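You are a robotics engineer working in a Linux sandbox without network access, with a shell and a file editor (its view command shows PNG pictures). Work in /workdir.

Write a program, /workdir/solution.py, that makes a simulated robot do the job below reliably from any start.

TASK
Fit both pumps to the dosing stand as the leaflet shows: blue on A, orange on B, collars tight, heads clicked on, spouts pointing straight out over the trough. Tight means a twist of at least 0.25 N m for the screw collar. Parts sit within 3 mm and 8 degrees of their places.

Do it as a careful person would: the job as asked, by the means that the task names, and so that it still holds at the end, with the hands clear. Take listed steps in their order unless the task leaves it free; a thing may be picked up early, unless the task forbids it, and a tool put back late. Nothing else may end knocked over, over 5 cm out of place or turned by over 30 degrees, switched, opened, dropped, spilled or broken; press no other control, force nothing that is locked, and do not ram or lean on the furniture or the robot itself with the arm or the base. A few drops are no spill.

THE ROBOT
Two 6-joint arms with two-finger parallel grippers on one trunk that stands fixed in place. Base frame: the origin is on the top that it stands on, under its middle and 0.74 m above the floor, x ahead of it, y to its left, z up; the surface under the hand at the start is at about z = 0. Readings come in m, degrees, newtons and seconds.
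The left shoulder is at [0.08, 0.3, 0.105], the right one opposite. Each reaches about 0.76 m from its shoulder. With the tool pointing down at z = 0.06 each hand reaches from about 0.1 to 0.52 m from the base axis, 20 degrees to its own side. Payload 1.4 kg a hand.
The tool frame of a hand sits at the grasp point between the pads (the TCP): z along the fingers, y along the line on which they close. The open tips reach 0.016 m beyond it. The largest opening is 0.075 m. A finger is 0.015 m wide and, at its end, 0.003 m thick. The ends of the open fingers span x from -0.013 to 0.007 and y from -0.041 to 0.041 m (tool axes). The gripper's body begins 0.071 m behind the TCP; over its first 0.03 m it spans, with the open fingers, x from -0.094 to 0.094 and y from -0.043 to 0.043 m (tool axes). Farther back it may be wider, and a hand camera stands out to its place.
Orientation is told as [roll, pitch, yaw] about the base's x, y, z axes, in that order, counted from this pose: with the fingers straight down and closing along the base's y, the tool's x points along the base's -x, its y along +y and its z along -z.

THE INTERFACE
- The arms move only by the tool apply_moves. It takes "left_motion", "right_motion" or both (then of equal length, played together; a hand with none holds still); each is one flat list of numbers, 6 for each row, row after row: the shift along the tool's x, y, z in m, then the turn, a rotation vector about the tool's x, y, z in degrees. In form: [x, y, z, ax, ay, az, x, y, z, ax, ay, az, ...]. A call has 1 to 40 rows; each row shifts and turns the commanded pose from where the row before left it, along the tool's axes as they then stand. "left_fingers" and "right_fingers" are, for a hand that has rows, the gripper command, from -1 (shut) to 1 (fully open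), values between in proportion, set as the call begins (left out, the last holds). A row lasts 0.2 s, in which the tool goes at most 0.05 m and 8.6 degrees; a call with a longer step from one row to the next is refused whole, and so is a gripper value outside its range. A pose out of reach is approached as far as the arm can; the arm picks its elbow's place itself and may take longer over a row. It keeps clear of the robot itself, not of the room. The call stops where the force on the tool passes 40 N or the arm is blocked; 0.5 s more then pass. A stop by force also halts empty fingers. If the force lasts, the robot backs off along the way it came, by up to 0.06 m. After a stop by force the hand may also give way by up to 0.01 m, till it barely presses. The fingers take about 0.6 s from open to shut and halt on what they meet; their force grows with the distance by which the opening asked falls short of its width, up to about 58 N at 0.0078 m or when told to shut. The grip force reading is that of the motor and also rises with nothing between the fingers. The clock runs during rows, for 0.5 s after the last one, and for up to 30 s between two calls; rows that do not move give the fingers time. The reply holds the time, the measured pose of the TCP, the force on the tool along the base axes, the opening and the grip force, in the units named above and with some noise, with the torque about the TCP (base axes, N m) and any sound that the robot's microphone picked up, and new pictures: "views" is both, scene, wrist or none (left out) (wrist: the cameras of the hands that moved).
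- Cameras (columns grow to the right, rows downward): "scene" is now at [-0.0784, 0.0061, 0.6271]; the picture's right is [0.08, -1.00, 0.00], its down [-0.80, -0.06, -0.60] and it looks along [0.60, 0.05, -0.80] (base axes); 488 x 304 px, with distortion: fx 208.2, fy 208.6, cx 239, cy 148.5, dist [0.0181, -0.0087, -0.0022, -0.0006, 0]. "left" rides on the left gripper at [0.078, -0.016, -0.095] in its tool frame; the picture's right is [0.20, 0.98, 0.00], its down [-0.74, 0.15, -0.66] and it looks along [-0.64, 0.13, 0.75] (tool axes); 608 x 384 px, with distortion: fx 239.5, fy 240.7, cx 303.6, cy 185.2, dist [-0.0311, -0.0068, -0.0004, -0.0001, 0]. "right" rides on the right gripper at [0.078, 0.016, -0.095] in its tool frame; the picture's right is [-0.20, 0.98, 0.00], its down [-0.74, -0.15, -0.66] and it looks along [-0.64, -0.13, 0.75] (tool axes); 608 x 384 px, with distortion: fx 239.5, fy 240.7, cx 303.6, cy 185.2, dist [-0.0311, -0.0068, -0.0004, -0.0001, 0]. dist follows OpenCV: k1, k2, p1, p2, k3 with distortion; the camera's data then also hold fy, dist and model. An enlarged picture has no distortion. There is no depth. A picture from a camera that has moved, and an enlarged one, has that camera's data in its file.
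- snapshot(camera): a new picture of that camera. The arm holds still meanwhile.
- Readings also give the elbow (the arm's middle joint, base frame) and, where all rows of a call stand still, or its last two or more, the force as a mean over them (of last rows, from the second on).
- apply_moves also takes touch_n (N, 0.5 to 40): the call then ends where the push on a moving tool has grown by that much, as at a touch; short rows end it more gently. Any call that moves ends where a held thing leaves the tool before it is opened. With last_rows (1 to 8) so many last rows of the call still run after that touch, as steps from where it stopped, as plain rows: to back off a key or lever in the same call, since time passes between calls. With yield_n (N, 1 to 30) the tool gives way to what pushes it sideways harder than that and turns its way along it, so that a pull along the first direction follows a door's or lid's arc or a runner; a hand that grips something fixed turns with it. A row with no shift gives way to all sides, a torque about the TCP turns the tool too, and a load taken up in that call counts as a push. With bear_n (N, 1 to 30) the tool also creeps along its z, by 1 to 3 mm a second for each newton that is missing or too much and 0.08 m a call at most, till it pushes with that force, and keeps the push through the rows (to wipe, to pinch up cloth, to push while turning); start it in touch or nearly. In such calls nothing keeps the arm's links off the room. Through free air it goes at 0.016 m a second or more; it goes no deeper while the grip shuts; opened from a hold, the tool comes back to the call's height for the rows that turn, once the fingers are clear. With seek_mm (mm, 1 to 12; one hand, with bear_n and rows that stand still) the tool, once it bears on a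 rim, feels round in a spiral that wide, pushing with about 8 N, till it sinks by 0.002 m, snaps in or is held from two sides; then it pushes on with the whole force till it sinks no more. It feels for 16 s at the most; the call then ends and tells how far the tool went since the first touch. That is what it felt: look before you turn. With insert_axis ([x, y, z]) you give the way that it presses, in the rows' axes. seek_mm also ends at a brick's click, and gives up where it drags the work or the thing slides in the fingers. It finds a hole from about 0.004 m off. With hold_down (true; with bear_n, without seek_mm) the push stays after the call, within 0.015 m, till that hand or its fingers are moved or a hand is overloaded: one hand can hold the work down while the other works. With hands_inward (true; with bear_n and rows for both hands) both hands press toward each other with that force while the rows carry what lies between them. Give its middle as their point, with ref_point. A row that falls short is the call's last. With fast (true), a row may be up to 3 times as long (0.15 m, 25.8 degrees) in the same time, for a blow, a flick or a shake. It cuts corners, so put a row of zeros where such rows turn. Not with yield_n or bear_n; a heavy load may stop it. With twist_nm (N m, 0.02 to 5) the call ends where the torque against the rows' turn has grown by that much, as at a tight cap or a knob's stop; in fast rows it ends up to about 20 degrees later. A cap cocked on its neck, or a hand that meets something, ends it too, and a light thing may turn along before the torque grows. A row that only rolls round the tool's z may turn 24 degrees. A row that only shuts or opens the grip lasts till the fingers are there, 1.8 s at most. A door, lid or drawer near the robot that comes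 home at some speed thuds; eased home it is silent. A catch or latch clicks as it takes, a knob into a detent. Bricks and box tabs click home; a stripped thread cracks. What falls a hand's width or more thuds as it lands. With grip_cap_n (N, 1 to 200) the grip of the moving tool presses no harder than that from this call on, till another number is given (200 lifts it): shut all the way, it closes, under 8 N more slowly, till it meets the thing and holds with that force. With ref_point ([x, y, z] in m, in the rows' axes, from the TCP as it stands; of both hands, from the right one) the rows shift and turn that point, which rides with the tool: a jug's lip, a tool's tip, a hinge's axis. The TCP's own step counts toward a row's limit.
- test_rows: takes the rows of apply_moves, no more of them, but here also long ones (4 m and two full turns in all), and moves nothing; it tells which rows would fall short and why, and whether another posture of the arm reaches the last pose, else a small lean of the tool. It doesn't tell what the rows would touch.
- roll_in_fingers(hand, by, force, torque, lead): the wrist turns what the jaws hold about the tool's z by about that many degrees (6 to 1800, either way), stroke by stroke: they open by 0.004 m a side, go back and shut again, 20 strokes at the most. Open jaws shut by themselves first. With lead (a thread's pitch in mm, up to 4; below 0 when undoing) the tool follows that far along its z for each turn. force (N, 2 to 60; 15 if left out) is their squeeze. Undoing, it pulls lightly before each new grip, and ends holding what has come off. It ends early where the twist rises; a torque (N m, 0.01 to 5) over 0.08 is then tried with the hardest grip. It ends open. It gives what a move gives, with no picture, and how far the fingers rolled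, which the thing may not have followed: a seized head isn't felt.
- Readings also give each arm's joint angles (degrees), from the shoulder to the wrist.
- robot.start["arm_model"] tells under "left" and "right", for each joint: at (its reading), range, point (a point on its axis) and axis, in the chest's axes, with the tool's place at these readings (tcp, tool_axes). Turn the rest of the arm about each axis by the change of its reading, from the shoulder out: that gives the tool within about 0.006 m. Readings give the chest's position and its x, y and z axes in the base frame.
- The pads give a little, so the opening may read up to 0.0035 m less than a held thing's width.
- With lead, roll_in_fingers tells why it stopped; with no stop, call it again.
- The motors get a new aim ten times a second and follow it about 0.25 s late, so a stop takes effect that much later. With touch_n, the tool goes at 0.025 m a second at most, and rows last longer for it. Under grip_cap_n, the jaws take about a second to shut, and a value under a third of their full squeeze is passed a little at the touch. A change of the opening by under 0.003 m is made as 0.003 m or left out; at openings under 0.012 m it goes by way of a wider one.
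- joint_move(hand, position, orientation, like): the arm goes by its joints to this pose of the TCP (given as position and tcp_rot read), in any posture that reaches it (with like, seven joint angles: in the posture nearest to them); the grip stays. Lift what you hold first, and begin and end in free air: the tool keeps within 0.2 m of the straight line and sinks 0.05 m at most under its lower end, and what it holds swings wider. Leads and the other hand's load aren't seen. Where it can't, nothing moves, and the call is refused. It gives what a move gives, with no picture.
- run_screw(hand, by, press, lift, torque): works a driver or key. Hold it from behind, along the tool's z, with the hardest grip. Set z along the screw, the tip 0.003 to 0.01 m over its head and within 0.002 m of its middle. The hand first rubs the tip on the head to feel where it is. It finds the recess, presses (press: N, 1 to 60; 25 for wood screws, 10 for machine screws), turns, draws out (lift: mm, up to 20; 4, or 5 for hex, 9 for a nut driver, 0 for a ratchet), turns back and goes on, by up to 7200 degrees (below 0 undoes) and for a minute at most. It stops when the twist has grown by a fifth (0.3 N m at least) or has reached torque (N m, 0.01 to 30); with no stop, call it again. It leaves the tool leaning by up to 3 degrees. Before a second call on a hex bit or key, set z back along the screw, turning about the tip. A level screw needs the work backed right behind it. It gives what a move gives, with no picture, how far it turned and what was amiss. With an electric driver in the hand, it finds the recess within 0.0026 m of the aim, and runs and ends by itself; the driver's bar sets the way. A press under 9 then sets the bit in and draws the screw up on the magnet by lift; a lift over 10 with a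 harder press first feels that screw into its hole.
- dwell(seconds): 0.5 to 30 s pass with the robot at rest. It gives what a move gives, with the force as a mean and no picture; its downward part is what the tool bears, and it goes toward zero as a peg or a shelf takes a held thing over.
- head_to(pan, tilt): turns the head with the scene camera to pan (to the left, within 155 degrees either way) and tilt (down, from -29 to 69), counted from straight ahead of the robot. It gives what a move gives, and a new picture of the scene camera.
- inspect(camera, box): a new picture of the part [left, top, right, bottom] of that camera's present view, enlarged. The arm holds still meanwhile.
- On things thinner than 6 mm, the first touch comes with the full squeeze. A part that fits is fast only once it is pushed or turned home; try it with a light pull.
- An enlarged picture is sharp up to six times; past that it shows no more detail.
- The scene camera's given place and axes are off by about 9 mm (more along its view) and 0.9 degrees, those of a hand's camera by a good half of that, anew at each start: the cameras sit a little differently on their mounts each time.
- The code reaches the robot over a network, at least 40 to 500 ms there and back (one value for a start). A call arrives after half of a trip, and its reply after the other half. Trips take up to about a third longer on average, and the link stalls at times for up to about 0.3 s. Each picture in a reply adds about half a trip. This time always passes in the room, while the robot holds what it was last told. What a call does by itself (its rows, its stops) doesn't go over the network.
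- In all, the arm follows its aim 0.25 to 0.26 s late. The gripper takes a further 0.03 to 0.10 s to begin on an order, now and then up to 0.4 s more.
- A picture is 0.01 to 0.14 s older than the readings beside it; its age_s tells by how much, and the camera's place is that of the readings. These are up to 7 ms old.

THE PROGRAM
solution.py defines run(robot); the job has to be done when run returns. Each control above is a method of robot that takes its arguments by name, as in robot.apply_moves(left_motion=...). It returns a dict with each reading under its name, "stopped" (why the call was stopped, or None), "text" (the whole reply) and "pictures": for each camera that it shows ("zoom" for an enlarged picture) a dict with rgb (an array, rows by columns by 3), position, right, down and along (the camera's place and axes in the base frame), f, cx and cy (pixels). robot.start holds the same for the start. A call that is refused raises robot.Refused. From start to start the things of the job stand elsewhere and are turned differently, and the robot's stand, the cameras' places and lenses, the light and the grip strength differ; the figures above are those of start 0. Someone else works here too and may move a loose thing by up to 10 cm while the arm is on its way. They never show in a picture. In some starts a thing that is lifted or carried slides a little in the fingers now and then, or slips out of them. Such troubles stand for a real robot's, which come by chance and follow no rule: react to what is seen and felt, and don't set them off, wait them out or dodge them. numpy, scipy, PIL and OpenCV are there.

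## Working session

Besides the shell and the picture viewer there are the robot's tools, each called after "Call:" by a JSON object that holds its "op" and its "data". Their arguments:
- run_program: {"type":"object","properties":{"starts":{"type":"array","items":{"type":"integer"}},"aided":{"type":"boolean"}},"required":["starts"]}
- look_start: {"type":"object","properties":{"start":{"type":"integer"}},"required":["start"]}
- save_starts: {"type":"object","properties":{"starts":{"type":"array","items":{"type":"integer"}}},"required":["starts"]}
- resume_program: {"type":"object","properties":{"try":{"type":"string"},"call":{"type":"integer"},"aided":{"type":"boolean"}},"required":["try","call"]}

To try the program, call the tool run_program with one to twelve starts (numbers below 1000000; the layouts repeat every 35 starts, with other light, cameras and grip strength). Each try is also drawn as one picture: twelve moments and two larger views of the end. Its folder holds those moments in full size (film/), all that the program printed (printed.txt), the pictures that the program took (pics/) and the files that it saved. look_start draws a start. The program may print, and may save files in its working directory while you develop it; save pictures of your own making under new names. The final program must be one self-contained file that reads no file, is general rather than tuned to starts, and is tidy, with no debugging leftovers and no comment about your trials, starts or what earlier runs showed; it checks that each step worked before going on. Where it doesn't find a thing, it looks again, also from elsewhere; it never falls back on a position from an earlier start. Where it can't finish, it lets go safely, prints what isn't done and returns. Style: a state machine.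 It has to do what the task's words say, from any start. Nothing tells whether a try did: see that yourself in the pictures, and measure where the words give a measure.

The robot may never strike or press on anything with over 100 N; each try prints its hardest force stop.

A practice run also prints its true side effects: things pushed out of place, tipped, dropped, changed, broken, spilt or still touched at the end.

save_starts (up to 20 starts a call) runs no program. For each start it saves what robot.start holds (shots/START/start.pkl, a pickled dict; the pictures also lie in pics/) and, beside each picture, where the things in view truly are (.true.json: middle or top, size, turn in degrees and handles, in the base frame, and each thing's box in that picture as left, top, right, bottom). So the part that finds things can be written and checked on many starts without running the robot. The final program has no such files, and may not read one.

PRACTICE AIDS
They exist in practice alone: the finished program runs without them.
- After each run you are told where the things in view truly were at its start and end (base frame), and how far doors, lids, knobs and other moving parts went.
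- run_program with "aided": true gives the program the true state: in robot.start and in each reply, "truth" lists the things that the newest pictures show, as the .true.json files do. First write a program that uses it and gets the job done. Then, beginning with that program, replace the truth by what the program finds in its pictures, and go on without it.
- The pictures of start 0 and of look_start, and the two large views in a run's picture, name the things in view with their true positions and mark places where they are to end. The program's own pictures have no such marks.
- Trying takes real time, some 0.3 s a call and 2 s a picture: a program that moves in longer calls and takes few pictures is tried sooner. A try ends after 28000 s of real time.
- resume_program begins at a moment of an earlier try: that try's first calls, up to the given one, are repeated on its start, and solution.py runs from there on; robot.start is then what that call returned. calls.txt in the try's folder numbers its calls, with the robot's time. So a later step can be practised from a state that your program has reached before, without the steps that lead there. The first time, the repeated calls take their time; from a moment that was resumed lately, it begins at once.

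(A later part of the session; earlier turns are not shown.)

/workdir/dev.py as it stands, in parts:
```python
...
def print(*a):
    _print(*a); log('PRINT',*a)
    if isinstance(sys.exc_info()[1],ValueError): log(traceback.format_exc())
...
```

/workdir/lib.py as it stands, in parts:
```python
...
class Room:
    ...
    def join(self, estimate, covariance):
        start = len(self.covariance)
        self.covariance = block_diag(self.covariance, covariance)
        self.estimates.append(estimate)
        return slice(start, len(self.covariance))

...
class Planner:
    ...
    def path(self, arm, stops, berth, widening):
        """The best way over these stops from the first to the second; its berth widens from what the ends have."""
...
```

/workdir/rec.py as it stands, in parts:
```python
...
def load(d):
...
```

```bash
cd /workdir && python3 - <<'EOF'
import json,glob,re,os
import numpy as np
d='runs/035_start729'
calls=[l.split() for l in open(d+'/calls.txt')]
pc=[c for c in calls if c[3] in('inspect','snapshot','head_to')]
fs=sorted(glob.glob(d+'/pics/*.png'),key=lambda f:int(os.path.basename(f).split('_')[0]))
fs=[f for f in fs if not os.path.basename(f).startswith('000')]
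print(len(pc),len(fs))
j=json.load(open(fs[-1][:-3]+'json')); print(j.keys())
o=[]
for c,f in zip(pc,fs):
    if 745<float(c[1])<1000:
        j=json.load(open(f[:-3]+'json'))
        o.append(f"{c[0]}:{float(c[1]):.0f}s:{os.path.basename(f)[:-4]}{'S' if j['position'][2]>0.55 else 'H'}")
print(' '.join(o))
EOF
```

```text
390 390
dict_keys(['position', 'right', 'down', 'along', 'f', 'cx', 'cy', 'age_s'])
431:753s:476_zoomH 432:753s:477_leftH 434:754s:479_zoomH 435:754s:480_zoomS 437:756s:482_zoomH 438:756s:483_zoomS 451:769s:496_zoomH 452:770s:497_zoomS 455:779s:501_leftH 456:779s:502_zoomH 459:782s:505_zoomH 464:787s:510_zoomH 467:799s:513_zoomH 468:799s:514_leftH 471:802s:517_zoomH 472:802s:518_zoomS 477:807s:523_zoomH 478:807s:524_zoomS 482:813s:529_zoomH 483:814s:530_zoomS 486:817s:533_sceneS 489:826s:536_sceneS 490:827s:537_zoomS 491:827s:538_zoomS 492:827s:539_zoomS 493:827s:540_sceneS 494:828s:541_zoomH 497:838s:544_zoomH 498:839s:545_leftH 501:841s:548_zoomH 502:841s:549_zoomS 508:847s:555_zoomH 509:847s:556_zoomS 513:854s:560_zoomH 514:854s:561_zoomS 517:857s:564_sceneS 520:866s:567_sceneS 521:867s:568_zoomS 522:867s:569_zoomS 523:867s:570_zoomS 524:868s:571_sceneS 525:868s:572_zoomH 528:879s:575_zoomH 529:879s:576_leftH 532:881s:579_zoomH 533:881s:580_zoomS 545:892s:592_zoomH 546:892s:593_zoomS 551:896s:598_zoomH 552:896s:599_zoomS 564:907s:611_zoomH 565:907s:612_zoomS 567:908s:614_zoomH 568:908s:615_zoomS 578:918s:626_zoomH 579:918s:627_zoomS 584:921s:632_zoomH 585:922s:633_zoomS 597:933s:645_zoomH 598:933s:646_zoomS 601:935s:649_zoomH 602:935s:650_zoomS 614:946s:662_zoomH 615:946s:663_zoomS 621:951s:669_zoomH 622:951s:670_zoomS 630:958s:678_zoomH 631:959s:679_zoomS 633:960s:681_zoomH 634:960s:682_zoomS 646:971s:695_zoomH 647:971s:696_zoomS 651:974s:700_zoomH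 652:974s:701_zoomS 659:981s:708_zoomH 660:981s:709_zoomS 662:982s:711_zoomH 663:982s:712_zoomS 675:993s:724_zoomH 676:993s:725_zoomS 678:994s:727_zoomH 679:995s:728_zoomS
```

```bash
cd /workdir && p=runs/035_start729/pics; rm -f v/a.png; python3 - <<'EOF'
import cv2,numpy as np
p='runs/035_start729/pics/'
ims=[]
for n in (505,510,513,517,518,523,524,529,530,541,555,560):
    im=cv2.resize(cv2.imread(f'{p}{n}_zoom.png'),(486,306)); cv2.putText(im,str(n),(5,20),0,0.7,(0,255,255),2); ims.append(im)
cv2.imwrite('v/a.png',np.vstack([np.hstack(ims[i:i+3]) for i in range(0,12,3)]))
EOF
```

```text
(no output)
```

View /workdir/v/a.png

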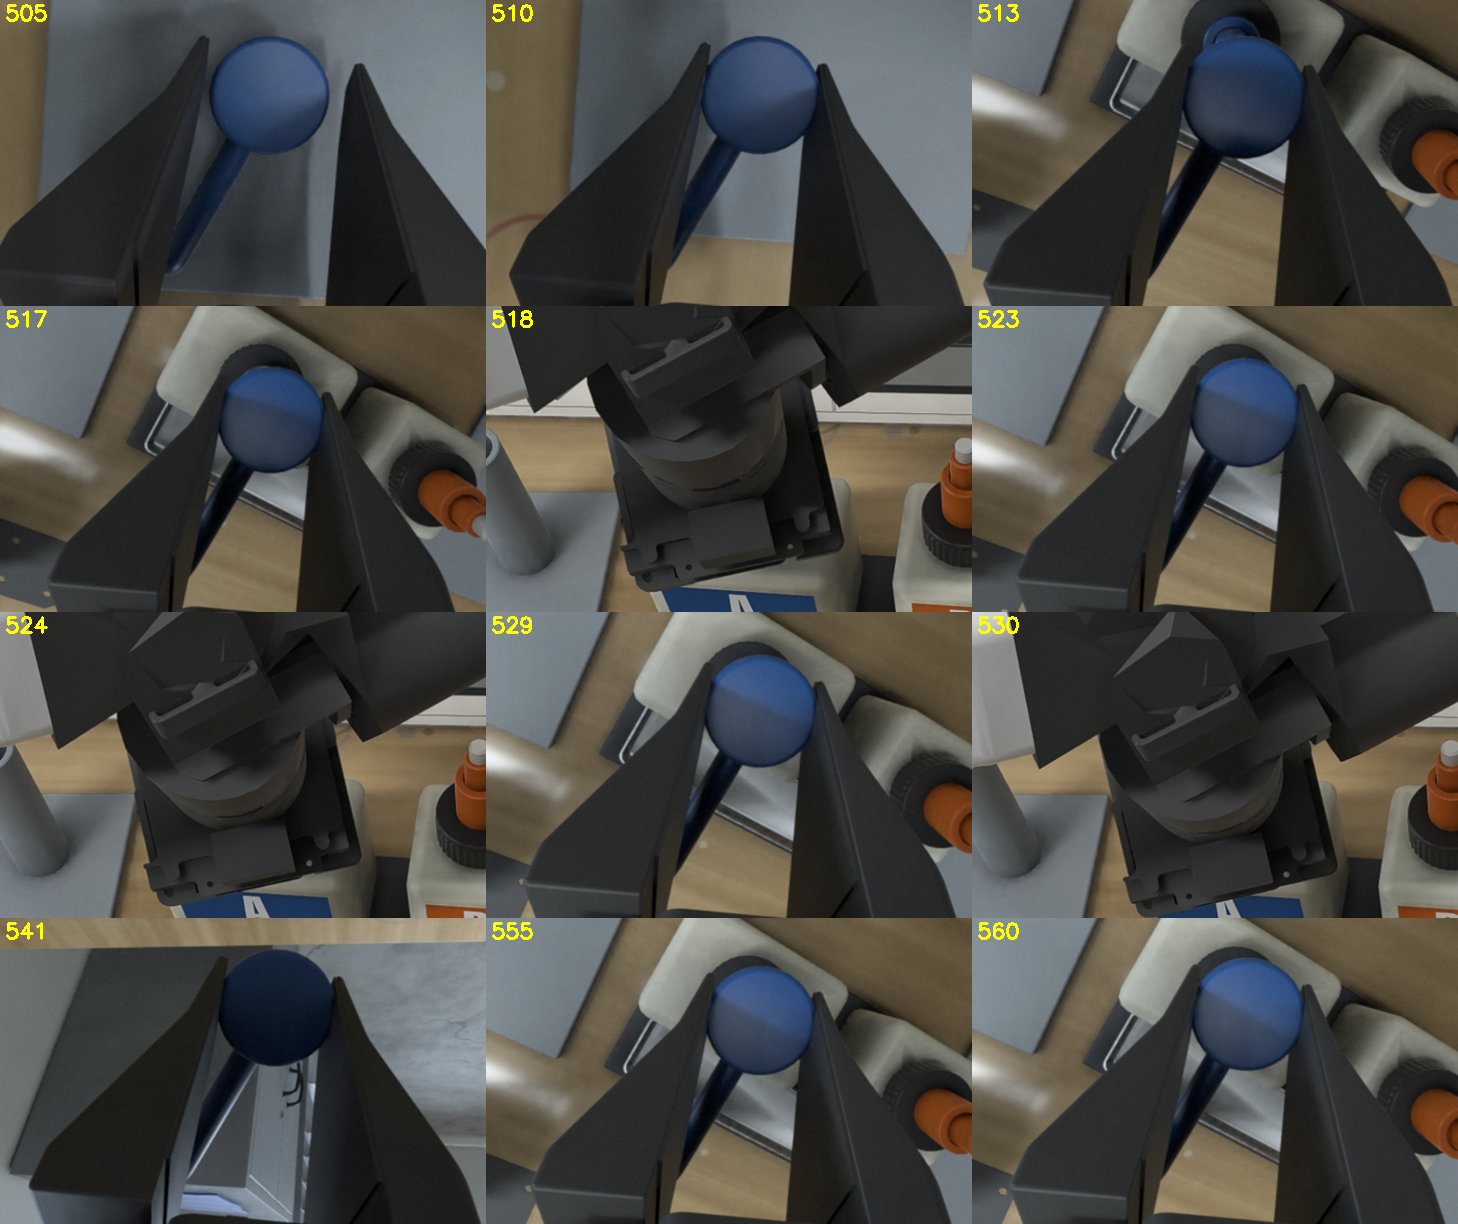

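```bash
cd /workdir && rm -f v/a.png; python3 - <<'EOF'
import cv2,numpy as np,glob,os,json
def zs(d): return sorted(glob.glob(d+'/pics/*_zoom.png'),key=lambda f:int(os.path.basename(f).split('_')[0]))
ims=[]
for d in ('035_start729','035_start723','030_start29'):
  for f in zs('runs/'+d)[-2:]:
    im=cv2.resize(cv2.imread(f),(732,456),interpolation=cv2.INTER_CUBIC); cv2.putText(im,d,(5,20),0,0.7,(0,255,255),2); ims.append(im)
cv2.imwrite('v/a.png',np.vstack([np.hstack(ims[i:i+2]) for i in range(0,6,2)]))
d='runs/035_start729'
calls=[l.split() for l in open(d+'/calls.txt')]
print(''.join({'apply_moves':'m','inspect':'i','snapshot':'S','head_to':'h'}[c[3]]+(f'<{c[0]}>' if int(c[0])%50==0 else '') for c in calls[455:]))
EOF
grep -n "class Grips" -A95 src/60_planner.py
```

```text
immimmmmimmiSmmiimmmmiimmmiimmSmmSiiiSimmiSmm<500>iimmmmmiimmmiimmSmmSiiiSimmiSmmiimmmmmmmmmmmiimmmm<550>iimmmmmmmmmmmiimiimmmmmmmmmiimmmmiimmmmmmmmmmmiimm<600>iimmmmmmmmmmmiimmmmmiimmmmmmmiimiimmmmmmmmmmmiimmm<650>iimmmmmmiimiimmmmmmmmmmmiimiimmmmmmmmmmmiimmmSmmSi<700>iiSimmiSmmiimmmmmmmmmmmiimmmmmmiimmmmmmmmiimiimmmm<750>mmmmmmmiimiimmmmmmmmmmmiimmiimmSmmSiiiSimmiSmmiimm<800>mmmmmmmmmiimmiimmmmmmmmmiimmmiimmmmmmmmmmmiimmiimm<850>mmmmmmmmmiimmmmmiimmmmmmmmmmmiimiimmmmmmmmmmmiimmi<900>immmmmmmmmmmiimmmiimmmmmmiimmmiimmSmmmSiiiSimmiSmm<950>iimmmmiimmiimmmmmmiimmiimmmmiimiimmmmmiimmiimmmmmi<1000>immiimmmmmmmiimmiimmmmmmmmmiimmiimmmmmiimmiimmmmmm<1050>iimiimmmmmmiimmmmmmmmiimmmiimmmSimmimmmimiSmmiimmm<1100>mmmmmmiimiimmmmmmmmiimmiimmmmmmmmiimiimmmmiimiimmm<1150>mmmmmiimmmiimmmiimSii
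11:class Grips:
12-    """All ways to hold a part by one of its cylinders: poses of the tool on the part, by lean and azimuth."""
13-
14-    LEANS = np.arange(-176, 177, 8) * DEG
15-    AZIMUTHS = np.arange(0, 360, 10) * DEG
16-
17-    def __init__(self, middle, width, best_lean, cost=0.0, for_fitting=True):
18-        self.middle, self.width, self.for_fitting = middle, width * MM, for_fitting
19-        self.tools = middle @ tool_pose(np.zeros(3), self.AZIMUTHS, self.LEANS[:, None]) @ frame(origin=-PAD)
20-        leans = self.LEANS[:, None] + 0 * self.AZIMUTHS
21-        self.costs = cost + np.minimum(((np.abs(leans) / DEG - best_lean) / 36) ** 2, 3) + 0.7 * (leans < 0)
22-
23-
24-@functools.cache
25-def grips_of(kind):
26-    if kind.name == 'barrel':
27-        return [Grips(shift(z=28 * MM), 14.8, 60), Grips(shift(z=41 * MM), 14.8, 60, 0.4),
28-                Grips(shift(z=17 * MM), 14.8, 60, 0.4), Grips(shift(z=-24 * MM), 23, 80, 0.4, False),
29-                Grips(shift(z=-66 * MM), 7.5, 80, 2.0, False)]
30-    if kind.name == 'collar':
31-        return [Grips(shift(z=15 * MM), 47.4, 24), Grips(shift(z=6 * MM), 47.4, 24, 0.0, False)]
32-    if kind.name == 'ring':
33-        return [Grips(shift(z=max(kind.height - 8.5 * MM, 13.8 * MM)), 26, 24)]
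34-    return [Grips(shift(z=20 * MM), 36, 24), Grips(shift(z=27 * MM), 36, 50, 0.5, False),
35-            Grips(shift(z=6 * MM), 29.5, 70, 0.5, False), Grips(shift(z=1 * MM), 29.5, 70, 1.0, False),
36-            Grips(shift(30 * MM, 0, 17 * MM) @ spin(EY, 92 * DEG), 9.2, 90, 1.0, False)]
37-
38-
39-def postures_of(part):
40-    """The poses that a part may equally be said to have; a round one gets its x in a vertical plane."""
41-    pose = part.pose
42-    if not part.kind.round:
43-        return [pose]
44-    pose = pose @ spin(EZ, heading(pose[2]))
45-    flipped = pose @ shift(z=part.kind.height) @ spin(EX, np.pi)
46-    return [p for p in (pose, flipped) if p[2, 2] > -0.5] if part.kind.name == 'ring' else [pose]
47-
48-
49-def backed_off(tools, distance):
50-    """Tool poses moved as straight up as the open jaws allow."""
51-    closing = tools[..., :3, 1]
52-    return frame(origin=unit(EZ - closing * closing[..., 2:]) * distance) @ tools
53-
54-
55-def shoving_poses(part, way):
56-    """Tool poses in which the shut fingertips, behind a part or in its hole, are about to push it that way."""
57-    azimuth, roll, lean = grid(Grips.AZIMUTHS, np.arange(-30, 31, 10) * DEG, np.arange(-40, 61, 10) * DEG).T
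58-    turns = spin(EZ, azimuth) @ spin(EX, roll) @ tool_pose(np.zeros(3), 0.0, lean) @ frame(origin=-TIP)
59-    middle = carry(part.pose, part.kind.anchor)
60-    spread = part.corners - middle
61-    behind = way * ((spread @ way).min() - 8 * MM) + EZ * (spread[:, 2].min() + 8 * MM)
62-    inside = EZ * (spread[:, 2].max() - 2 * MM)
63-    tools = np.vstack([frame(origin=middle + offset) @ turns for offset in (behind, inside)])
64-    surface, balls = KDTree(carry(part.pose, part.kind.shape.points)), jaw_balls(0.0)
65-    before, after = ((surface.query(carry(tools, balls[:, :3]) + way * distance, distance_upper_bound=0.012)[0]
66-                      - balls[:, 3]).min(1) for distance in (0, 7 * MM))
67-    return tools[(before > MM) & (after < 0)]
68-
69-
70-def ways_up(kind):
71-    """For each way in which a part may be set down, the directions in it that can then point up."""
72-    if kind.name == 'head':
73-        return [rest[2:] for rest, _, _ in kind.rests[:3]]
74-    rolls = spin(EZ, Grips.AZIMUTHS)[:, :3, :3]
75-    if kind.name == 'barrel':
76-        return [rolls @ kind.rests[0][0][2]]
77-    return [EZ[None], -EZ[None]] + [rolls @ EX] * (kind.name == 'collar')
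78-
79-
80-class Plan:
81-    """Which arm takes a part that has this pose, or else shoves it, and the tool's pose on the part."""
82-
83-    def __init__(self, cost, arm, pose, grips, tool, shove=None):
84-        self.cost, self.arm, self.pose, self.grips, self.tool, self.shove = cost, arm, pose, grips, tool, shove
85-        self.opening = grips.width + SLACK if grips else 0.0
86-
87-
88-def cheapest(plans):
89-    return min((plan for plan in plans if np.isfinite(plan.cost)), key=lambda plan: plan.cost, default=None)
90-
91-
92-class Planner:
93-    def __init__(self, scene):
94-        self.scene = scene
95-        self.shunned = {arm: np.zeros((0, 6)) for arm in scene.arms}
96-
97-    def shun(self, arm):
98-        """Has later plans keep away from the posture in which the arm has just failed."""
99-        self.shunned[arm] = np.vstack([self.shunned[arm], arm.joints])
100-
101-    def rate(self, arm, ways, opening, but=()):
102-        """The cost of passing through a few tool poses (first axis), for many choices; endless if impossible."""
103-        choices = ways.shape[1:-2]
104-        ways = ways.reshape(len(ways), -1, 4, 4)
105-        costs = np.full(ways.shape[1], np.inf)
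106-        postures = arm.postures(ways)
```

View /workdir/v/a.png

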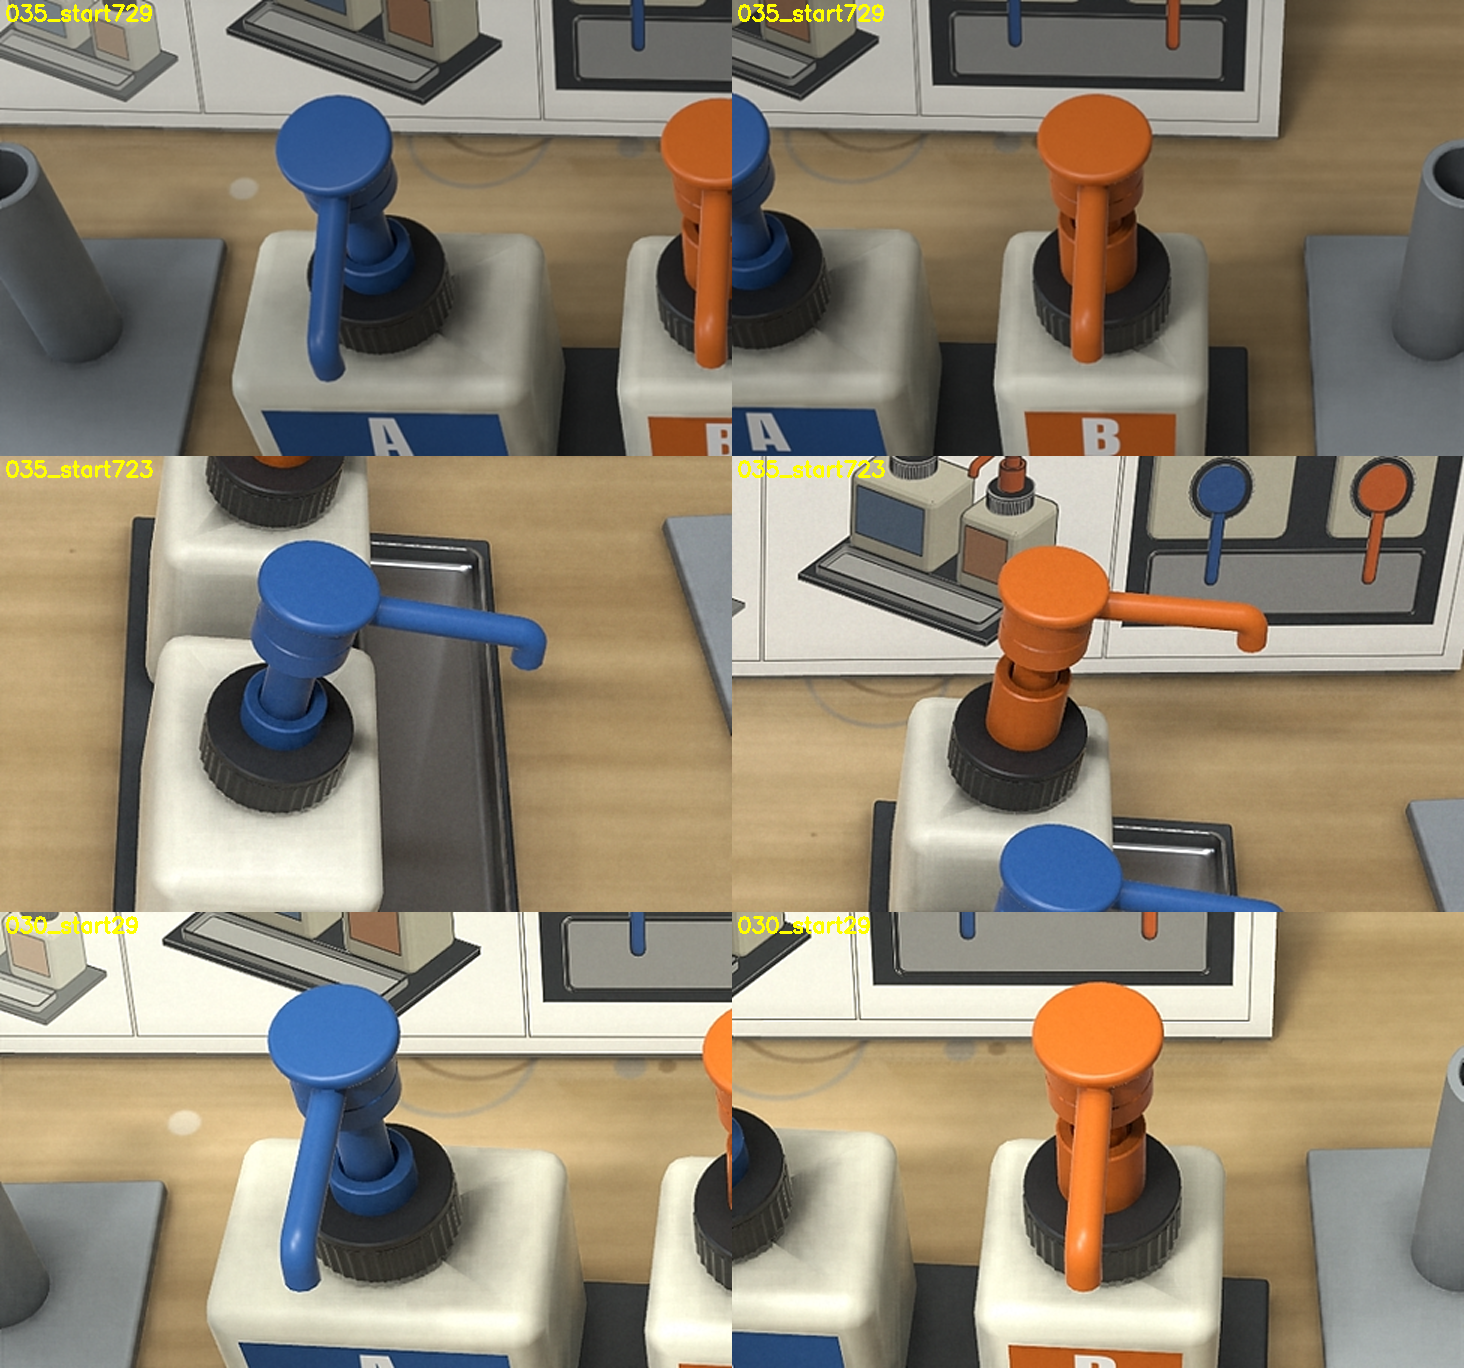

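```bash
cd /workdir && python3 - <<'EOF'
import json,glob,os,numpy as np
np.set_printoptions(precision=1,suppress=True,linewidth=200)
def show(d,lo,hi):
    calls=[l.split() for l in open(d+'/calls.txt')]
    pc=[c for c in calls if c[3] in('inspect','snapshot','head_to')]
    fs=[f for f in sorted(glob.glob(d+'/pics/*.png'),key=lambda f:int(os.path.basename(f).split('_')[0])) if not os.path.basename(f).startswith('000')]
    for c,f in zip(pc,fs):
        j=json.load(open(f[:-3]+'json'))
        if lo<=int(c[0])<=hi and j['position'][2]<0.55 and 'zoom' in f:
            p=np.array(j['position'])+np.array(j['along'])*0.125
            print(c[0],p*1000,np.degrees(np.arcsin(j['along'][:2])))
show('runs/035_start729',467,570); print(); show('runs/035_start729',1040,1075)
EOF
sed -n 101,190p src/60_planner.py; grep -n "class Lag" -A50 src/40_belief.py
```

```text
467 [295.9 113.8 208.1] [-16.2  -9.4]
471 [296.7 117.  200.5] [-11.9 -10.3]
477 [296.7 117.1 192.9] [-9.9 -9.4]
482 [297.7 118.2 190.1] [-8.3 -9.3]
494 [137.4 561.6 205.8] [10.4 59.7]
497 [296.2 118.  206.7] [-11.6 -10. ]
501 [296.1 116.8 199.6] [-7.8 -9.1]
508 [294.1 118.1 192.7] [-7.6 -9.2]
513 [295.7 118.9 190. ] [-6.7 -9.1]
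525 [139.3 562.2 208.1] [10.5 59.8]
528 [295.4 117.8 208.4] [-11.7 -10.6]
532 [294.3 119.5 200.7] [-8.7 -9.4]
545 [290.5 119.9 191.9] [-7.7 -9.9]
551 [291.6 119.9 199.2] [-7.4 -9.8]
564 [290.2 119.8 192.4] [-7.1 -9.9]
567 [291.8 121.  197.4] [-6.8 -9.9]

1043 [278.2 127.3 200.7] [ -3.5 -12.8]
1051 [275.7 126.1 195.3] [ -3.1 -13.7]
1054 [278.9 128.1 202.1] [ -2.4 -12.4]
1062 [282.  124.7 192.8] [ -2.8 -13.5]
1072 [281.2 124.6 190. ] [ -0.3 -13.1]
    def rate(self, arm, ways, opening, but=()):
        """The cost of passing through a few tool poses (first axis), for many choices; endless if impossible."""
        choices = ways.shape[1:-2]
        ways = ways.reshape(len(ways), -1, 4, 4)
        costs = np.full(ways.shape[1], np.inf)
        postures = arm.postures(ways)
        room = joint_room(postures).min(0) / DEG
        able = np.flatnonzero((room > 2.5) & (ways[..., 2, 2].max(0) < 0.3))
        if len(able):
            centres, radii = arm.balls(postures[:, able], opening)
            wanted = np.minimum(1.1 * MM + 1.1 * radii, 14 * MM)
            share = np.minimum(self.scene.clearance(centres, radii, but) / wanted, 1).min(0)
            reach = length(ways[0, able, :2, 3] - arm.mounting[:2, 3])
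            cost = (6 * (1 - share.min(1)) ** 2 + 0.5 * ((1 - share) ** 2).sum(1)
                    + (np.maximum(12 - room[able], 0) / 6) ** 2 + (np.maximum(reach - 0.35, 0) / 0.2) ** 2
                    + 0.25 * postures[0, able, 4] ** 2 + 0.05 * postures[0, able, 5] ** 2
                    + np.exp(-(length(postures[0, able, None] - self.shunned[arm]) / 0.5) ** 2).sum(1))
            costs[able] = np.where(share.min(1) > 0.25, cost, np.inf)
        return costs.reshape(choices)

    def rate_picks(self, arm, part, pose, grips, wanted):
        """The cost of each wanted grip on a part that lies so."""
        tools = grips.tools[wanted]
        balls = jaw_balls(grips.width + 1.5 * MM)
        gaps = [block.distance(np.eye(4), carry(tools, balls[:, :3])) - balls[:, 3] for block in part.kind.blocks]
        wanted = wanted.copy()
        wanted[wanted] = (np.min(gaps, (0, 2)) > 0) & (np.abs((pose @ tools)[:, 2, 1]) < 0.66)
        tools = pose @ grips.tools[wanted]
        costs = np.full(wanted.shape, np.inf)
        if len(tools):
            with part.supposed(pose):
                ways = np.array([backed_off(tools, distance) for distance in (0, 15 * MM, HOVER)])
                costs[wanted] = self.rate(arm, ways, grips.width + SLACK) + 3 * tools[:, 2, 1] ** 2
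        return costs + grips.costs

    def rate_seating(self, arm, part, tools, step, opening):
        """The cost of bringing a part down to its seat, which these tool poses have it in."""
        ways = np.array([shift(z=height) @ tools for height in np.linspace(0, step.entry + 10 * MM, 4)])
        return self.rate(arm, ways, opening, [part])

    def seatings(self, part, step):
        """For each arm and set of grips, what fitting the part costs with each grip."""
        result = []
        for arm, grips in itertools.product(self.scene.arms, grips_of(part.kind)):
            if grips.for_fitting:
                costs = self.rate_seating(arm, part, step.seat @ grips.tools, step, grips.width + SLACK)
                if part.kind.round:
                    costs = costs.min(1, keepdims=True) + np.zeros(costs.shape)
                result.append((arm, grips, costs))
        return result

    def direct(self, part, poses, seatings):
        """The best plan that fits a part without setting it down, if there is one."""
        plans = []
        for (arm, grips, seating), pose in itertools.product(seatings, poses):
            if np.isfinite(seating).any():
                costs = self.rate_picks(arm, part, pose, grips, np.isfinite(seating)) + seating
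                plans.append(Plan(costs.min(), arm, pose, grips, grips.tools.reshape(-1, 4, 4)[costs.argmin()]))
        return cheapest(plans)

    def picks(self, part):
        """All plans that take a part up, whether or not they can fit it."""
        plans = []
        for arm, grips, pose in itertools.product(self.scene.arms, grips_of(part.kind), postures_of(part)):
            costs = self.rate_picks(arm, part, pose, grips, np.ones(grips.costs.shape, bool))
            able = np.isfinite(costs)
            plans += [Plan(cost, arm, pose, grips, tool) for cost, tool in zip(costs[able], grips.tools[able])]
        return plans

    def layings(self, part, plan, up):
        """Where a part, so held, can be set down with that side up: cost, pose at letting go, and at rest."""
        easy = plan.tool[:3, :3] @ EASY_UP
        steepest = 30 if abs(up[2]) > 0.9 else {'barrel': 0, 'collar': 12, 'head': 30}[part.kind.name]
        tilt = np.clip(angle_between(up, easy) / DEG - 25, 0, steepest) * DEG
        resting = frame(aligning(up, EZ))
        held = spin(unit(np.cross(resting[:3, :3] @ easy, EZ)), tilt) @ resting
        x, y, yaw = grid(np.arange(0.14, 0.5, 0.04), np.arange(-0.52, 0.53, 0.04), np.arange(0, 360, 30) * DEG).T
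        places = shift(x, y) @ spin(EZ, yaw)
        cloud = part.kind.cloud - part.kind.anchor
        footprint = carry(resting, cloud)[::len(cloud) // 20] * (1, 1, 0)
        footprint = carry(places, footprint + unit(footprint) * 12 * MM)
        ground = self.scene.ground(footprint)
        room = self.scene.clearance(footprint + EZ * (ground[..., None] + 25 * MM), 0.0, [part]).min(1)
        places = (shift(z=ground[:, 0]) @ places)[(np.ptp(ground, axis=1) == 0) & (room > 21 * MM)]
        held, resting = (shift(z=-carry(pose, cloud)[:, 2].min()) @ pose @ frame(origin=-part.kind.anchor)
                         for pose in (held, resting))
        balls = jaw_balls(plan.opening)
        fall = max((balls[:, 3] - carry(held @ plan.tool, balls[:, :3])[:, 2]).max() + MM, 0)
        held, resting = places @ shift(z=fall) @ held, places @ resting
        ways = np.array([backed_off(held @ plan.tool, distance) for distance in (MM, HOVER)])
132:class Lag:
133-    """Learns how far an arm's joints come to rest from their command.
134-
135-    Friction holds them back, the more the greater their load; some bias comes and goes with the posture;
136-    and the pose that the robot has as its aim is known only roughly after a stop.
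137-    """
138-
139-    BIAS = np.eye(6) * (0.2 * DEG) ** 2
140-
141-    def __init__(self, aim):
142-        self.room = Room()
143-        self.friction = Estimate(self.room, np.diag(np.repeat([0.05, 0.02], 6) * DEG) ** 2, JOINT_FRICTION.ravel())
144-        self.bias = Estimate(self.room, self.BIAS, np.zeros(6))
145-        self.aim = Place(self.room, aim, spread_of(0.7, 0.1))
146-
147-    def at(self, postures, ways):
148-        """The lag in postures that each joint comes to going that way: -1, 0 or 1."""
149-        idle, loaded = self.friction.values.reshape(2, 6)
150-        return ways * (idle + loaded * np.abs(weight_torques(postures))) + self.bias.values
151-
152-    def leave(self, distance):
153-        kept = np.exp(-distance)
154-        self.bias.values = self.bias.values * kept
155-        self.bias.loosen(self.BIAS * (1.01 - kept ** 2), kept)
156-
157-    def learn(self, posture, ways, shortfall):
158-        gains = np.hstack([np.diag(ways), np.diag(ways * np.abs(weight_torques(posture))), np.eye(6),
159-                           -np.linalg.pinv(joint_slopes(link_poses(posture)))])
160-        self.room.measure(gains, np.clip(shortfall, -0.8 * DEG, 0.8 * DEG),
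161-                          np.diag(np.where(ways, 0.15, 0.25) * DEG) ** 2)
162-
163-
164-class Thing(Place):
165-    """Something that can be seen. It counts only while it is known where it is."""
166-
167-    def __init__(self, parent, kind, name):
168-        super().__init__(parent, np.eye(4), spread_of(0.01, 0.01))
169-        self.kind, self.name = kind, name
170-        self.known = False
171-
172-    @property
173-    def body(self):
174-        return self.kind.shape, self.pose
175-
176-    @property
177-    def corners(self):
178-        return carry(self.pose, self.kind.cloud)
179-
180-    def play(self, millimetres, degrees):
181-        """The covariance of a move by about this much; a round part's turn about its axis doesn't count."""
182-        return spread_of(millimetres, np.multiply(degrees, (1, 1, not self.kind.round)))
```

```bash
cd /workdir && cat > px.py <<'EOF'
import json,glob,os,numpy as np,cv2
np.set_printoptions(precision=1,suppress=True,linewidth=200)
def pics(d):
    calls=[l.split() for l in open(d+'/calls.txt')]
    pc=[c for c in calls if c[3] in('inspect','snapshot','head_to')]
    fs=[f for f in sorted(glob.glob(d+'/pics/*.png'),key=lambda f:int(os.path.basename(f).split('_')[0])) if not os.path.basename(f).startswith('000')]
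    return [(int(c[0]),float(c[1]),f,json.load(open(f[:-3]+'json'))) for c,f in zip(pc,fs)]
def seq(d):
    calls=[l.split() for l in open(d+'/calls.txt')]
    return ''.join({'apply_moves':'m','inspect':'i','snapshot':'S','head_to':'h'}[c[3]]+(f'<{c[0]}>' if int(c[0])%50==0 else '') for c in calls)
def mont(items,cols=3,size=(486,306)):
    ims=[]
    for label,f in items:
        im=cv2.resize(cv2.imread(f),size); cv2.putText(im,str(label),(5,20),0,0.7,(0,255,255),2); ims.append(im)
    while len(ims)%cols: ims.append(ims[0]*0)
    cv2.imwrite('v/a.png',np.vstack([np.hstack(ims[i:i+cols]) for i in range(0,len(ims),cols)]))
EOF
python3 - <<'EOF'
from px import *
for d in sorted(glob.glob('runs/029_*')+glob.glob('runs/030_*')+glob.glob('runs/03[345]_*')):
    P=pics(d); o=[]
    for a,b,c,e in zip(P,P[1:],P[2:],P[3:]):
        # carry: hand zoom, hand wide ; then a watch pair
        if 'zoom' in a[2] and a[3]['position'][2]<.55 and b[0]==a[0]+1 and 'zoom' not in b[2] and e[0]==c[0]+1 and 'zoom' in c[2] and 'zoom' in e[2] and e[3]['position'][2]>.55 and c[3]['position'][2]<.55:
            o.append(f"{np.degrees(np.arccos(-c[3]['along'][2])):.0f}")
    print(d[5:].replace('_start',' '),' '.join(o),end=' | ')
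print(); print(seq('runs/035_start723')[330:]); print(seq('runs/035_start731')[:520])
EOF
```

```text
029 20 74 75 8 106 69 59 | 029 21 15 73 67 21 68 75 64 | 029 22 73 71 92 66 72 64 | 029 23 70 72 64 102 87 61 | 029 24 69 72 62 103 71 71 | 029 25 71 80 56 70 64 62 | 029 26 69 73 80 85 21 74 | 030 127 104 122 74 72 95 69 80 64 | 030 131 124 127 69 73 90 85 22 73 | 030 140 123 121 74 82 60 105 66 66 | 030 141 119 99 69 75 70 62 55 66 | 030 27 104 107 72 70 63 66 73 61 | 030 28 102 99 69 75 77 100 87 66 | 030 29 97 114 74 75 74 67 11 66 | 030 30 94 117 70 71 60 87 85 62 73 | 030 31 106 113 74 91 68 67 64 73 | 030 32 103 97 71 73 80 32 61 67 | 030 33 126 106 71 74 64 89 56 67 | 030 34 122 107 75 74 77 125 72 65 | 033 210 122 122 73 83 60 99 66 65 | 033 212 13 64 69 70 62 81 70 55 | 033 214 113 129 73 65 76 134 73 65 | 033 216 109 106 76 74 16 73 69 19 | 033 218 107 23 76 74 68 78 69 66 | 033 221 103 106 74 72 66 63 72 56 | 033 223 96 105 73 64 55 64 63 65 | 033 225 121 102 72 74 63 119 73 61 | 033 227 116 110 76 71 6 77 82 62 | 033 229 113 132 73 69 60 104 65 70 | 033 236 108 120 69 72 90 71 22 73 | 033 240 94 118 70 71 61 83 64 61 | 034 351 119 99 74 70 69 64 54 66 | 034 353 99 103 66 71 71 69 59 72 | 034 355 108 109 74 74 69 84 77 66 | 034 357 106 120 73 73 12 67 65 70 | 034 359 108 111 71 74 56 67 66 73 | 034 360 30 111 75 71 63 107 66 64 | 034 362 116 104 76 73 5 108 66 72 | 034 364 102 16 72 75 67 106 67 65 | 034 366 102 126 69 70 63 63 77 62 | 034 368 101 95 71 86 81 83 73 72 | 034 372 105 121 74 72 93 66 71 63 | 034 375 105 119 73 79 56 75 64 63 | 035 720 109 114 74 75 9 106 68 58 | 035 721 9 129 73 67 19 69 77 65 | 035 723 113 101 70 72 59 104 108 106 88 62 | 035 724 111 103 71 79 65 103 72 71 | 035 727 104 108 72 61 65 65 63 61 | 035 728 102 90 70 75 76 101 79 66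 | 035 729 97 114 73 75 72 68 16 12 13 22 14 16 66 | 035 731 105 113 73 90 90 7 84 67 64 63 | 035 732 102 105 70 73 80 33 60 81 | 035 733 126 113 71 74 63 90 56 66 | 035 734 122 107 74 75 1 117 71 65 | 035 98765 94 118 71 71 65 79 62 62 | 
mmmiimmmmmmmmmmiimmmmiimmmmiimimimmmmmimimmmmmimi<350>mmmmmimimmmmimimmmmimimmmmimimmmmmimimmmmimimmmmim<400>immmmimimmmmimimmmmimimmmmimimmmmimimmmmimimmmmmmm<450>mmmmmiimmSimmimmmimiSmiiiimmmmmmmmiimmmSimmmmimmim<500>iSmmiimiimmmmmmmiimmmmmiimmmmmmmiimmmiimmmmmmmiimm<550>mmmmmmmiimmmmmmmmiimmmmmmmmmiimmmmmiimmmmmmmmSmSii<600>iSimiSmmiimmiimmmmmmmiimmmmmmmiimmmmmmmiimmmmmmmii<650>mmmmmiimmmmiimmmmmmiimmmmmmmiimmmmiimmmmmmmmSmSiii<700>SimiSmmiimiimmmmiimmmmmmmmmiimmmmmmmiimmmmmmmmmmii<750>mmSmSimmmimmmmmmmimiSmmmiimmmmmmmmiimmmiimmmiimmmS<800>immimmmimiSmmmmimmSimmimmmimiSmmmiimmmmmmmmiimmmmi<850>immmiimSii
hmmmmSiiiiiiiiiiiSmSmSmmSmSmmmSmSimmimmmmmimiSiimm<50>iimmmiimmmmmmmmiimmmSimmmimmmmmmimiSmiimmiimmmmmmm<100>iimmmmmmmmmmiimmmmSimmmimmmimiSmiimiimmmmiimmmmmii<150>mmiimimimmmmimimmmmimimmmmimimmmmimimmmimimmmimimm<200>mmimimmmmimimmmimimmmmmmmmmmiimmSmSimmimmmimiSmiim<250>iimmmmiimmmmmmmmiimmmmmmiimmmmmmiimmmmiimmmmmmmmii<300>mmmmmmmmiimmmmmmmiimmmiimmmmmmmmmmmSmSiiiSimiSmiim<350>iimmmiimmmmiimmmmmmiimmmmmmmmmiimmmmmmmiimmmmmmmmm<400>miimmmmmiimmmmmmiimmmmmmiimmmmmmmmmmiimmmmmmiimmmi<450>imimimmmmmmmmimimmmimimmmm
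```

```bash
cd /workdir
rm -f v/a.png; python3 - <<'EOF'
from px import *
it=[]
for d,ns in (('runs/035_start723',(507,508,532,533,611,612)),('runs/035_start731',(251,252,267,268,351,352))):
    P={p[0]:p for p in pics(d)}
    it+=[(f'{d[-3:]}:{n}',P[n][2]) for n in ns if n in P]
print([i[0] for i in it]); mont(it,4,(400,252))
EOF
```

```text
['723:508', '723:533', '731:251', '731:252', '731:267', '731:268', '731:351', '731:352']
```

View /workdir/v/a.png

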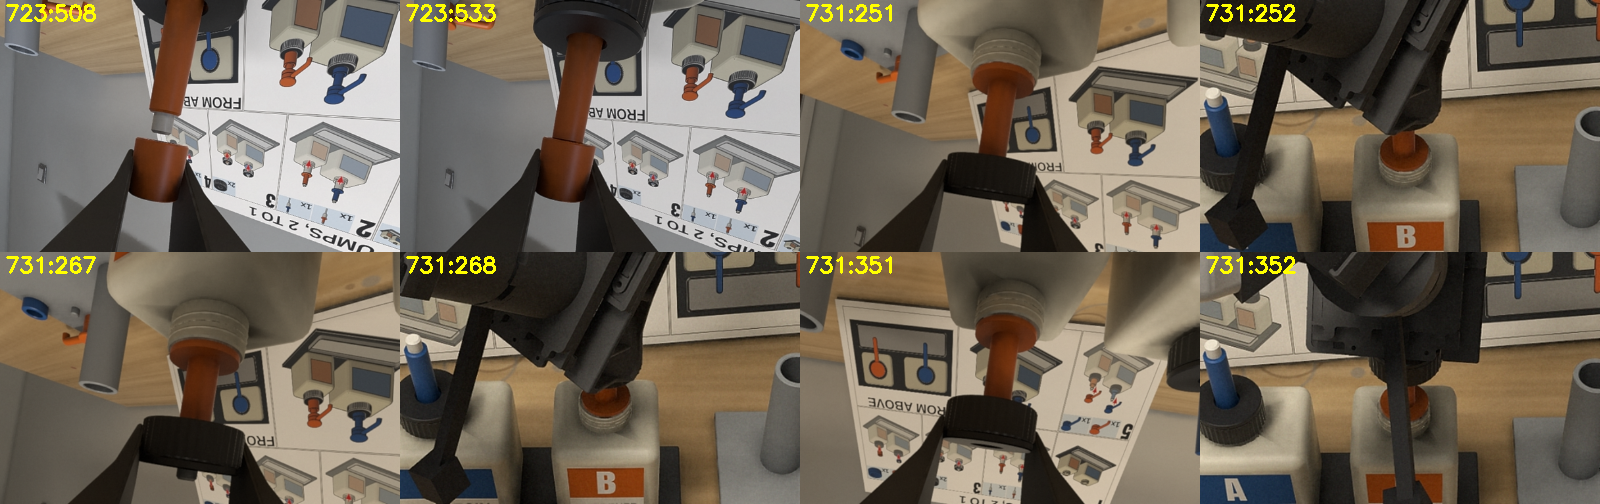

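```bash
cd /workdir && cat off.py; sed -n 1,135p src/50_scene.py; grep -n "def head_kind" -A22 src/25_models.py
```

```text
from dbg import *
import lib,pickle,glob,time,sys
class Up(pickle.Unpickler):
    def persistent_load(s,i): return None if i=='robot' else getattr(lib,i)
def job(run,start,k=''):
    return Up(open(sorted(glob.glob(f'/workdir/runs/{run}_start{start}/k{k}*.pkl'))[0],'rb')).load()
def lean(p): return np.arctan2(-p.tool[2,0],-p.tool[2,2])/DEG
import json,re
from PIL import Image
def pic(run,start,n):
    d=f'/workdir/runs/{run}_start{start}/'
    calls=[int(l.split()[0]) for l in open(d+'calls.txt') if l.split()[-1] in('inspect','snapshot','head_to')]
    fs=sorted(glob.glob(d+'pics/*[a-z].json'),key=lambda f:int(f.split('/')[-1].split('_')[0])); fs=[f for f in fs if 'true' not in f and '/000_' not in f]
    assert len(fs)==len(calls),(len(fs),len(calls)); f=fs[calls.index(n)]
    d=json.load(open(f)); d['rgb']=np.array(Image.open(f[:-4]+'png').convert('RGB')); return d
def upgrade(j):
    sc=j.scene
    if hasattr(sc.room,'places'): sc.room.estimates=sc.room.places
    j.planner=Planner(sc); sc.leniency=0.0
    for p in (0,1): sc.rings[p].kind=ring_kind(p,RING_HEIGHTS[p]); sc.barrels[p].kind=barrel_kind(p); sc.heads[p].kind=head_kind(p)
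    sc.stand.kind=stand_kind(); sc.boards[0].kind=board_kind(1); sc.boards[1].kind=board_kind(-1); sc.leaflet.kind=leaflet_kind(); sc.collars[0].kind=sc.collars[1].kind=collar_kind()
    return j
def chain(j,step,part,maxn=4):
    "offline: plans until direct"
    o=[]; pl=j.planner
    for _ in range(maxn):
        se=pl.seatings(part,step); d=pl.direct(part,postures_of(part),se)
        c,p,h,r=(np.inf,None,None,None) if d and d.cost<=5 else pl.aside(part,pl.picks(part),se)
        if d and d.cost<=c+2: return o+[f'D {d.arm.name[0]} {d.cost:.1f} l{lean(d):.0f}'],True
        if p is None: return o+['NONE'],False
        o.append(f'A {p.arm.name[0]} {p.cost:.1f}/{c:.1f} x{p.grips.middle[0,3]*1000:.0f}z{p.grips.middle[2,3]*1000:.0f} l{lean(p):.0f} tilt{np.degrees(length(turn_of(inverse(h)@r))):.0f} up{r[2,2]:.1f}')
        part.local=r
    return o,False
def parked(j):
    for a in j.scene.arms: a.linkage.set(a.postures(tool_pose((0.14,0.56*a.side,0.2),72*DEG*a.side,20*DEG)))
    return j
# ---------------------------------------------------------------- the table and what is on it

PAINT_NAMES = {BLUE: 'blue', ORANGE: 'orange'}
RING_HEIGHTS = {BLUE: 12, ORANGE: 27}


class Scene:
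    """Keeps track of all things, from whatever picture is handed in."""

    TILES = [grid([0.13, 0.52], [y - 0.2, y + 0.2], [0.0]) for y in (0.0, 0.32, -0.32)]
    SPOTS = grid(np.arange(0.1, 0.56, 0.03), np.arange(-0.54, 0.55, 0.03), [0.015])
    STANDING = spread_of(np.array([8, 8, 0.15]), np.array([0.05, 0.05, 3]))

    def __init__(self, robot):
        self.room = Room()
        self.arms = [Arm(robot, self.room, name) for name in SIDES]
        lens = View(robot.head_to(pan=0, tilt=57)['pictures']['scene'])
        self.camera = Camera(robot, 'scene', lens, self.room, lens.told, spread_of(np.array([6, 6, 10]), 0.9))
        self.stand = Thing(self.room, stand_kind(), 'stand')
        self.boards = [Thing(self.room, board_kind(side), name + ' board') for name, side in SIDES.items()]
        self.leaflet = Thing(self.room, leaflet_kind(), 'leaflet')
        self.ranges = {self.stand: ((0.12, 0.5), (-0.3, 0.31), (0, 360)),
                       self.boards[0]: ((0.15, 0.55), (-0.05, 0.51), (-138, -41)),
                       self.boards[1]: ((0.15, 0.55), (-0.5, 0.06), (-138, -41)),
                       self.leaflet: ((0.4, 0.75), (-0.35, 0.36), (-126, -50))}
        self.fixtures = list(self.ranges)
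        self.barrels = self.pair(barrel_kind)
        self.rings = self.pair(lambda paint: ring_kind(paint, RING_HEIGHTS[paint]))
        self.heads = self.pair(head_kind)
        collar = collar_kind()
        self.collars = [Thing(self.room, collar, 'collar') for _ in PAINT_NAMES]
        self.parts = [*self.barrels.values(), *self.collars, *self.rings.values(), *self.heads.values()]
        self.unseen = np.ones(len(self.SPOTS))
        self.leniency = 0.0
        for arm in self.arms:
            self.refine(arm.camera.lens, arm.fingers)

    def pair(self, kind_of):
        kinds = {paint: kind_of(paint) for paint in PAINT_NAMES}
        return {paint: Thing(self.room, kind, f'{PAINT_NAMES[paint]} {kind.name}') for paint, kind in kinds.items()}

    def things(self, but=()):
        return [thing for thing in self.fixtures + self.parts if thing.known and thing not in but]

    def bodies(self, camera, but=()):
        """All that may hide something from that camera, as shapes with their poses in the room."""
        things = self.things(but) + [finger for arm in self.arms for finger in arm.fingers if finger not in but]
        return ([thing.body for thing in things] + [(FOOTING, np.eye(4))]
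                + [body for arm in self.arms for body in arm.casings(camera)])

    def ground(self, points):
        """The height of the table, or of the floor that each point is over or has sunk into a little."""
        height = np.zeros(points.shape[:-1])
        for thing in self.things():
            for floor in thing.kind.floors:
                over = floor.distance(thing.pose, points * (1, 1, 0) + EZ * floor.top / 2) < 0
                height = np.maximum(height, floor.top * (over & (points[..., 2] > floor.top - 20 * MM)))
        return height

    def clearance(self, centres, radii, but=()):
        """How far each ball is from the nearest thing, up to 40 mm."""
        flat, radii = centres.reshape(-1, 3), np.broadcast_to(radii, centres.shape[:-1]).ravel()
        gaps = np.minimum(np.minimum(flat[:, 2], TABLE[1, 0] - flat[:, 0]) - radii, 40 * MM)
        squares = (flat ** 2).sum(1)
        for pose, blocks in [(np.eye(4), FOOTING_BLOCKS)] + [(t.pose, t.kind.blocks) for t in self.things(but)]:
            for block in blocks:
                middle = carry(pose, block.pose[:3, 3])
                near = np.flatnonzero(squares - 2 * (flat @ middle) + middle @ middle
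                                      < (block.radius + radii + gaps) ** 2)
                if len(near):
                    gaps[near] = np.minimum(gaps[near], block.distance(pose, flat[near]) - radii[near])
        return gaps.reshape(centres.shape[:-1])

    def showing(self, view, thing):
        """How many edge samples of a thing should show in a view, and which share of all that is."""
        to_camera = inverse(view.pose)
        others = [(shape, to_camera @ pose) for shape, pose in self.bodies(view.camera, [thing])]
        edges = Edges(view, thing.kind.shape, to_camera @ thing.pose, others)
        return len(edges.points), len(edges.points) / edges.expected

    def fit(self, view, things, play=0.0):
        """Fits things to a view as far as the doubt about them, and this play, lets them move."""
        to_camera = inverse(view.pose)
        bodies = [(thing.kind.shape, to_camera @ thing.pose) for thing in things]
        others = [(shape, to_camera @ pose) for shape, pose in self.bodies(view.camera, things)]
        gains = np.vstack([thing.gain_from(view.camera) for thing in things])
        prior = gains @ self.room.covariance @ gains.T + block_diag(*[self.blur(*body) + play for body in bodies])
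        return gains, prior, best_fit(view, bodies, others, prior)

    def refine(self, view, things):
        """Learns from where these things show. Tells, for each that is in view, whether it was found."""
        shares = {thing: self.showing(view, thing) for thing in things}
        tracked = [thing for thing in things if shares[thing][0] >= 25]
        missed = []
        while tracked:
            gains, prior, fit = self.fit(view, tracked)
            if fit.support.min() >= 0.6:
                self.room.learn(gains, prior, fit.twists, fit.covariance)
                break
            missed.append(tracked.pop(fit.support.argmin()))
        return {thing: thing in tracked or self.retrace(view, thing)
                for thing in things if thing in tracked or (thing in missed and shares[thing][1] > 0.3)}

    def retrace(self, view, thing):
        """Seeks a thing close to where it was, as if it had been nudged."""
        play = self.STANDING if thing in self.fixtures else thing.play(4, 10)
        gains, prior, fit = self.fit(view, [thing], play)
        if fit.support[0] < 0.78 or fit.hits[0] < 25:
            return False
        thing.loosen(play)
        self.room.learn(gains, prior, fit.twists, fit.covariance)
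        return True

    @staticmethod
    def blur(shape, pose):
        """The doubt that a good fit leaves, most of it in the distance."""
        sight = inverse(pose)[:3, 3] - shape.middle
        deep = np.concatenate([sight * (0.002 + 0.12 * MM / min(shape.radius, 0.05)), np.zeros(3)])
        return spread_of(0.1 + 0.3 * length(sight), 0.012 / shape.radius) + np.outer(deep, deep)

    def look(self, camera, points=None):
        """Looks at these points, or all round, and learns from whatever shows."""
        return self.refine(camera.take(points), self.things())

    def in_sight(self, camera, pose):
        """Which spots of the table a camera sees well from that pose."""
        points, rays = carry(inverse(pose), self.SPOTS), pose[:3, 3] - self.SPOTS
        seen = camera.lens.shows(points, 20) & (rays[:, 2] > 0.5 * length(rays))
        passed = self.SPOTS[seen] + rays[seen] / rays[seen, 2:] * np.linspace(0.015, 0.08, 5)[:, None, None]
        seen[seen] = (self.clearance(passed, 0.0, self.parts) > 10 * MM).all(0)
        return seen

    def search(self, camera):
        """Looks all round with that camera, also for what is missing."""
        view = camera.take()
84:def head_kind(paint):
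85-    profile = [(0, 9), (5.2, 9), (5.2, 0.2), (14.75, 0.2), (14.75, 21.3), (17.3, 23), (17.85, 24.7), (17.5, 26),
86-               (15.5, 27), (0, 27)]
87-    spout = pipe([(13, 17.8, 4.6), (63, 15.9, 4.6), (66, 13.8, 4.5), (68.6, 4.5, 4.5)])
88-    return Kind('head', paint, Shape([(lathe(profile), paint), (spout, paint)], 1.2),
89-                [drum(15, 0, 22), drum(18, 22, 27), drum(4.7, 10, 70, (0, 0, 18.3), tipped(EY, 92.3)),
90-                 drum(4.7, 4, 15, (68, 0, 0))],
91-                [(np.eye(3), 48, 0), (tipped(EX, 83), 48, 0.02), (tipped(EX, -83), 48, 0.02),
92-                 (tipped(EX, 180), 48, 0.05)])
```

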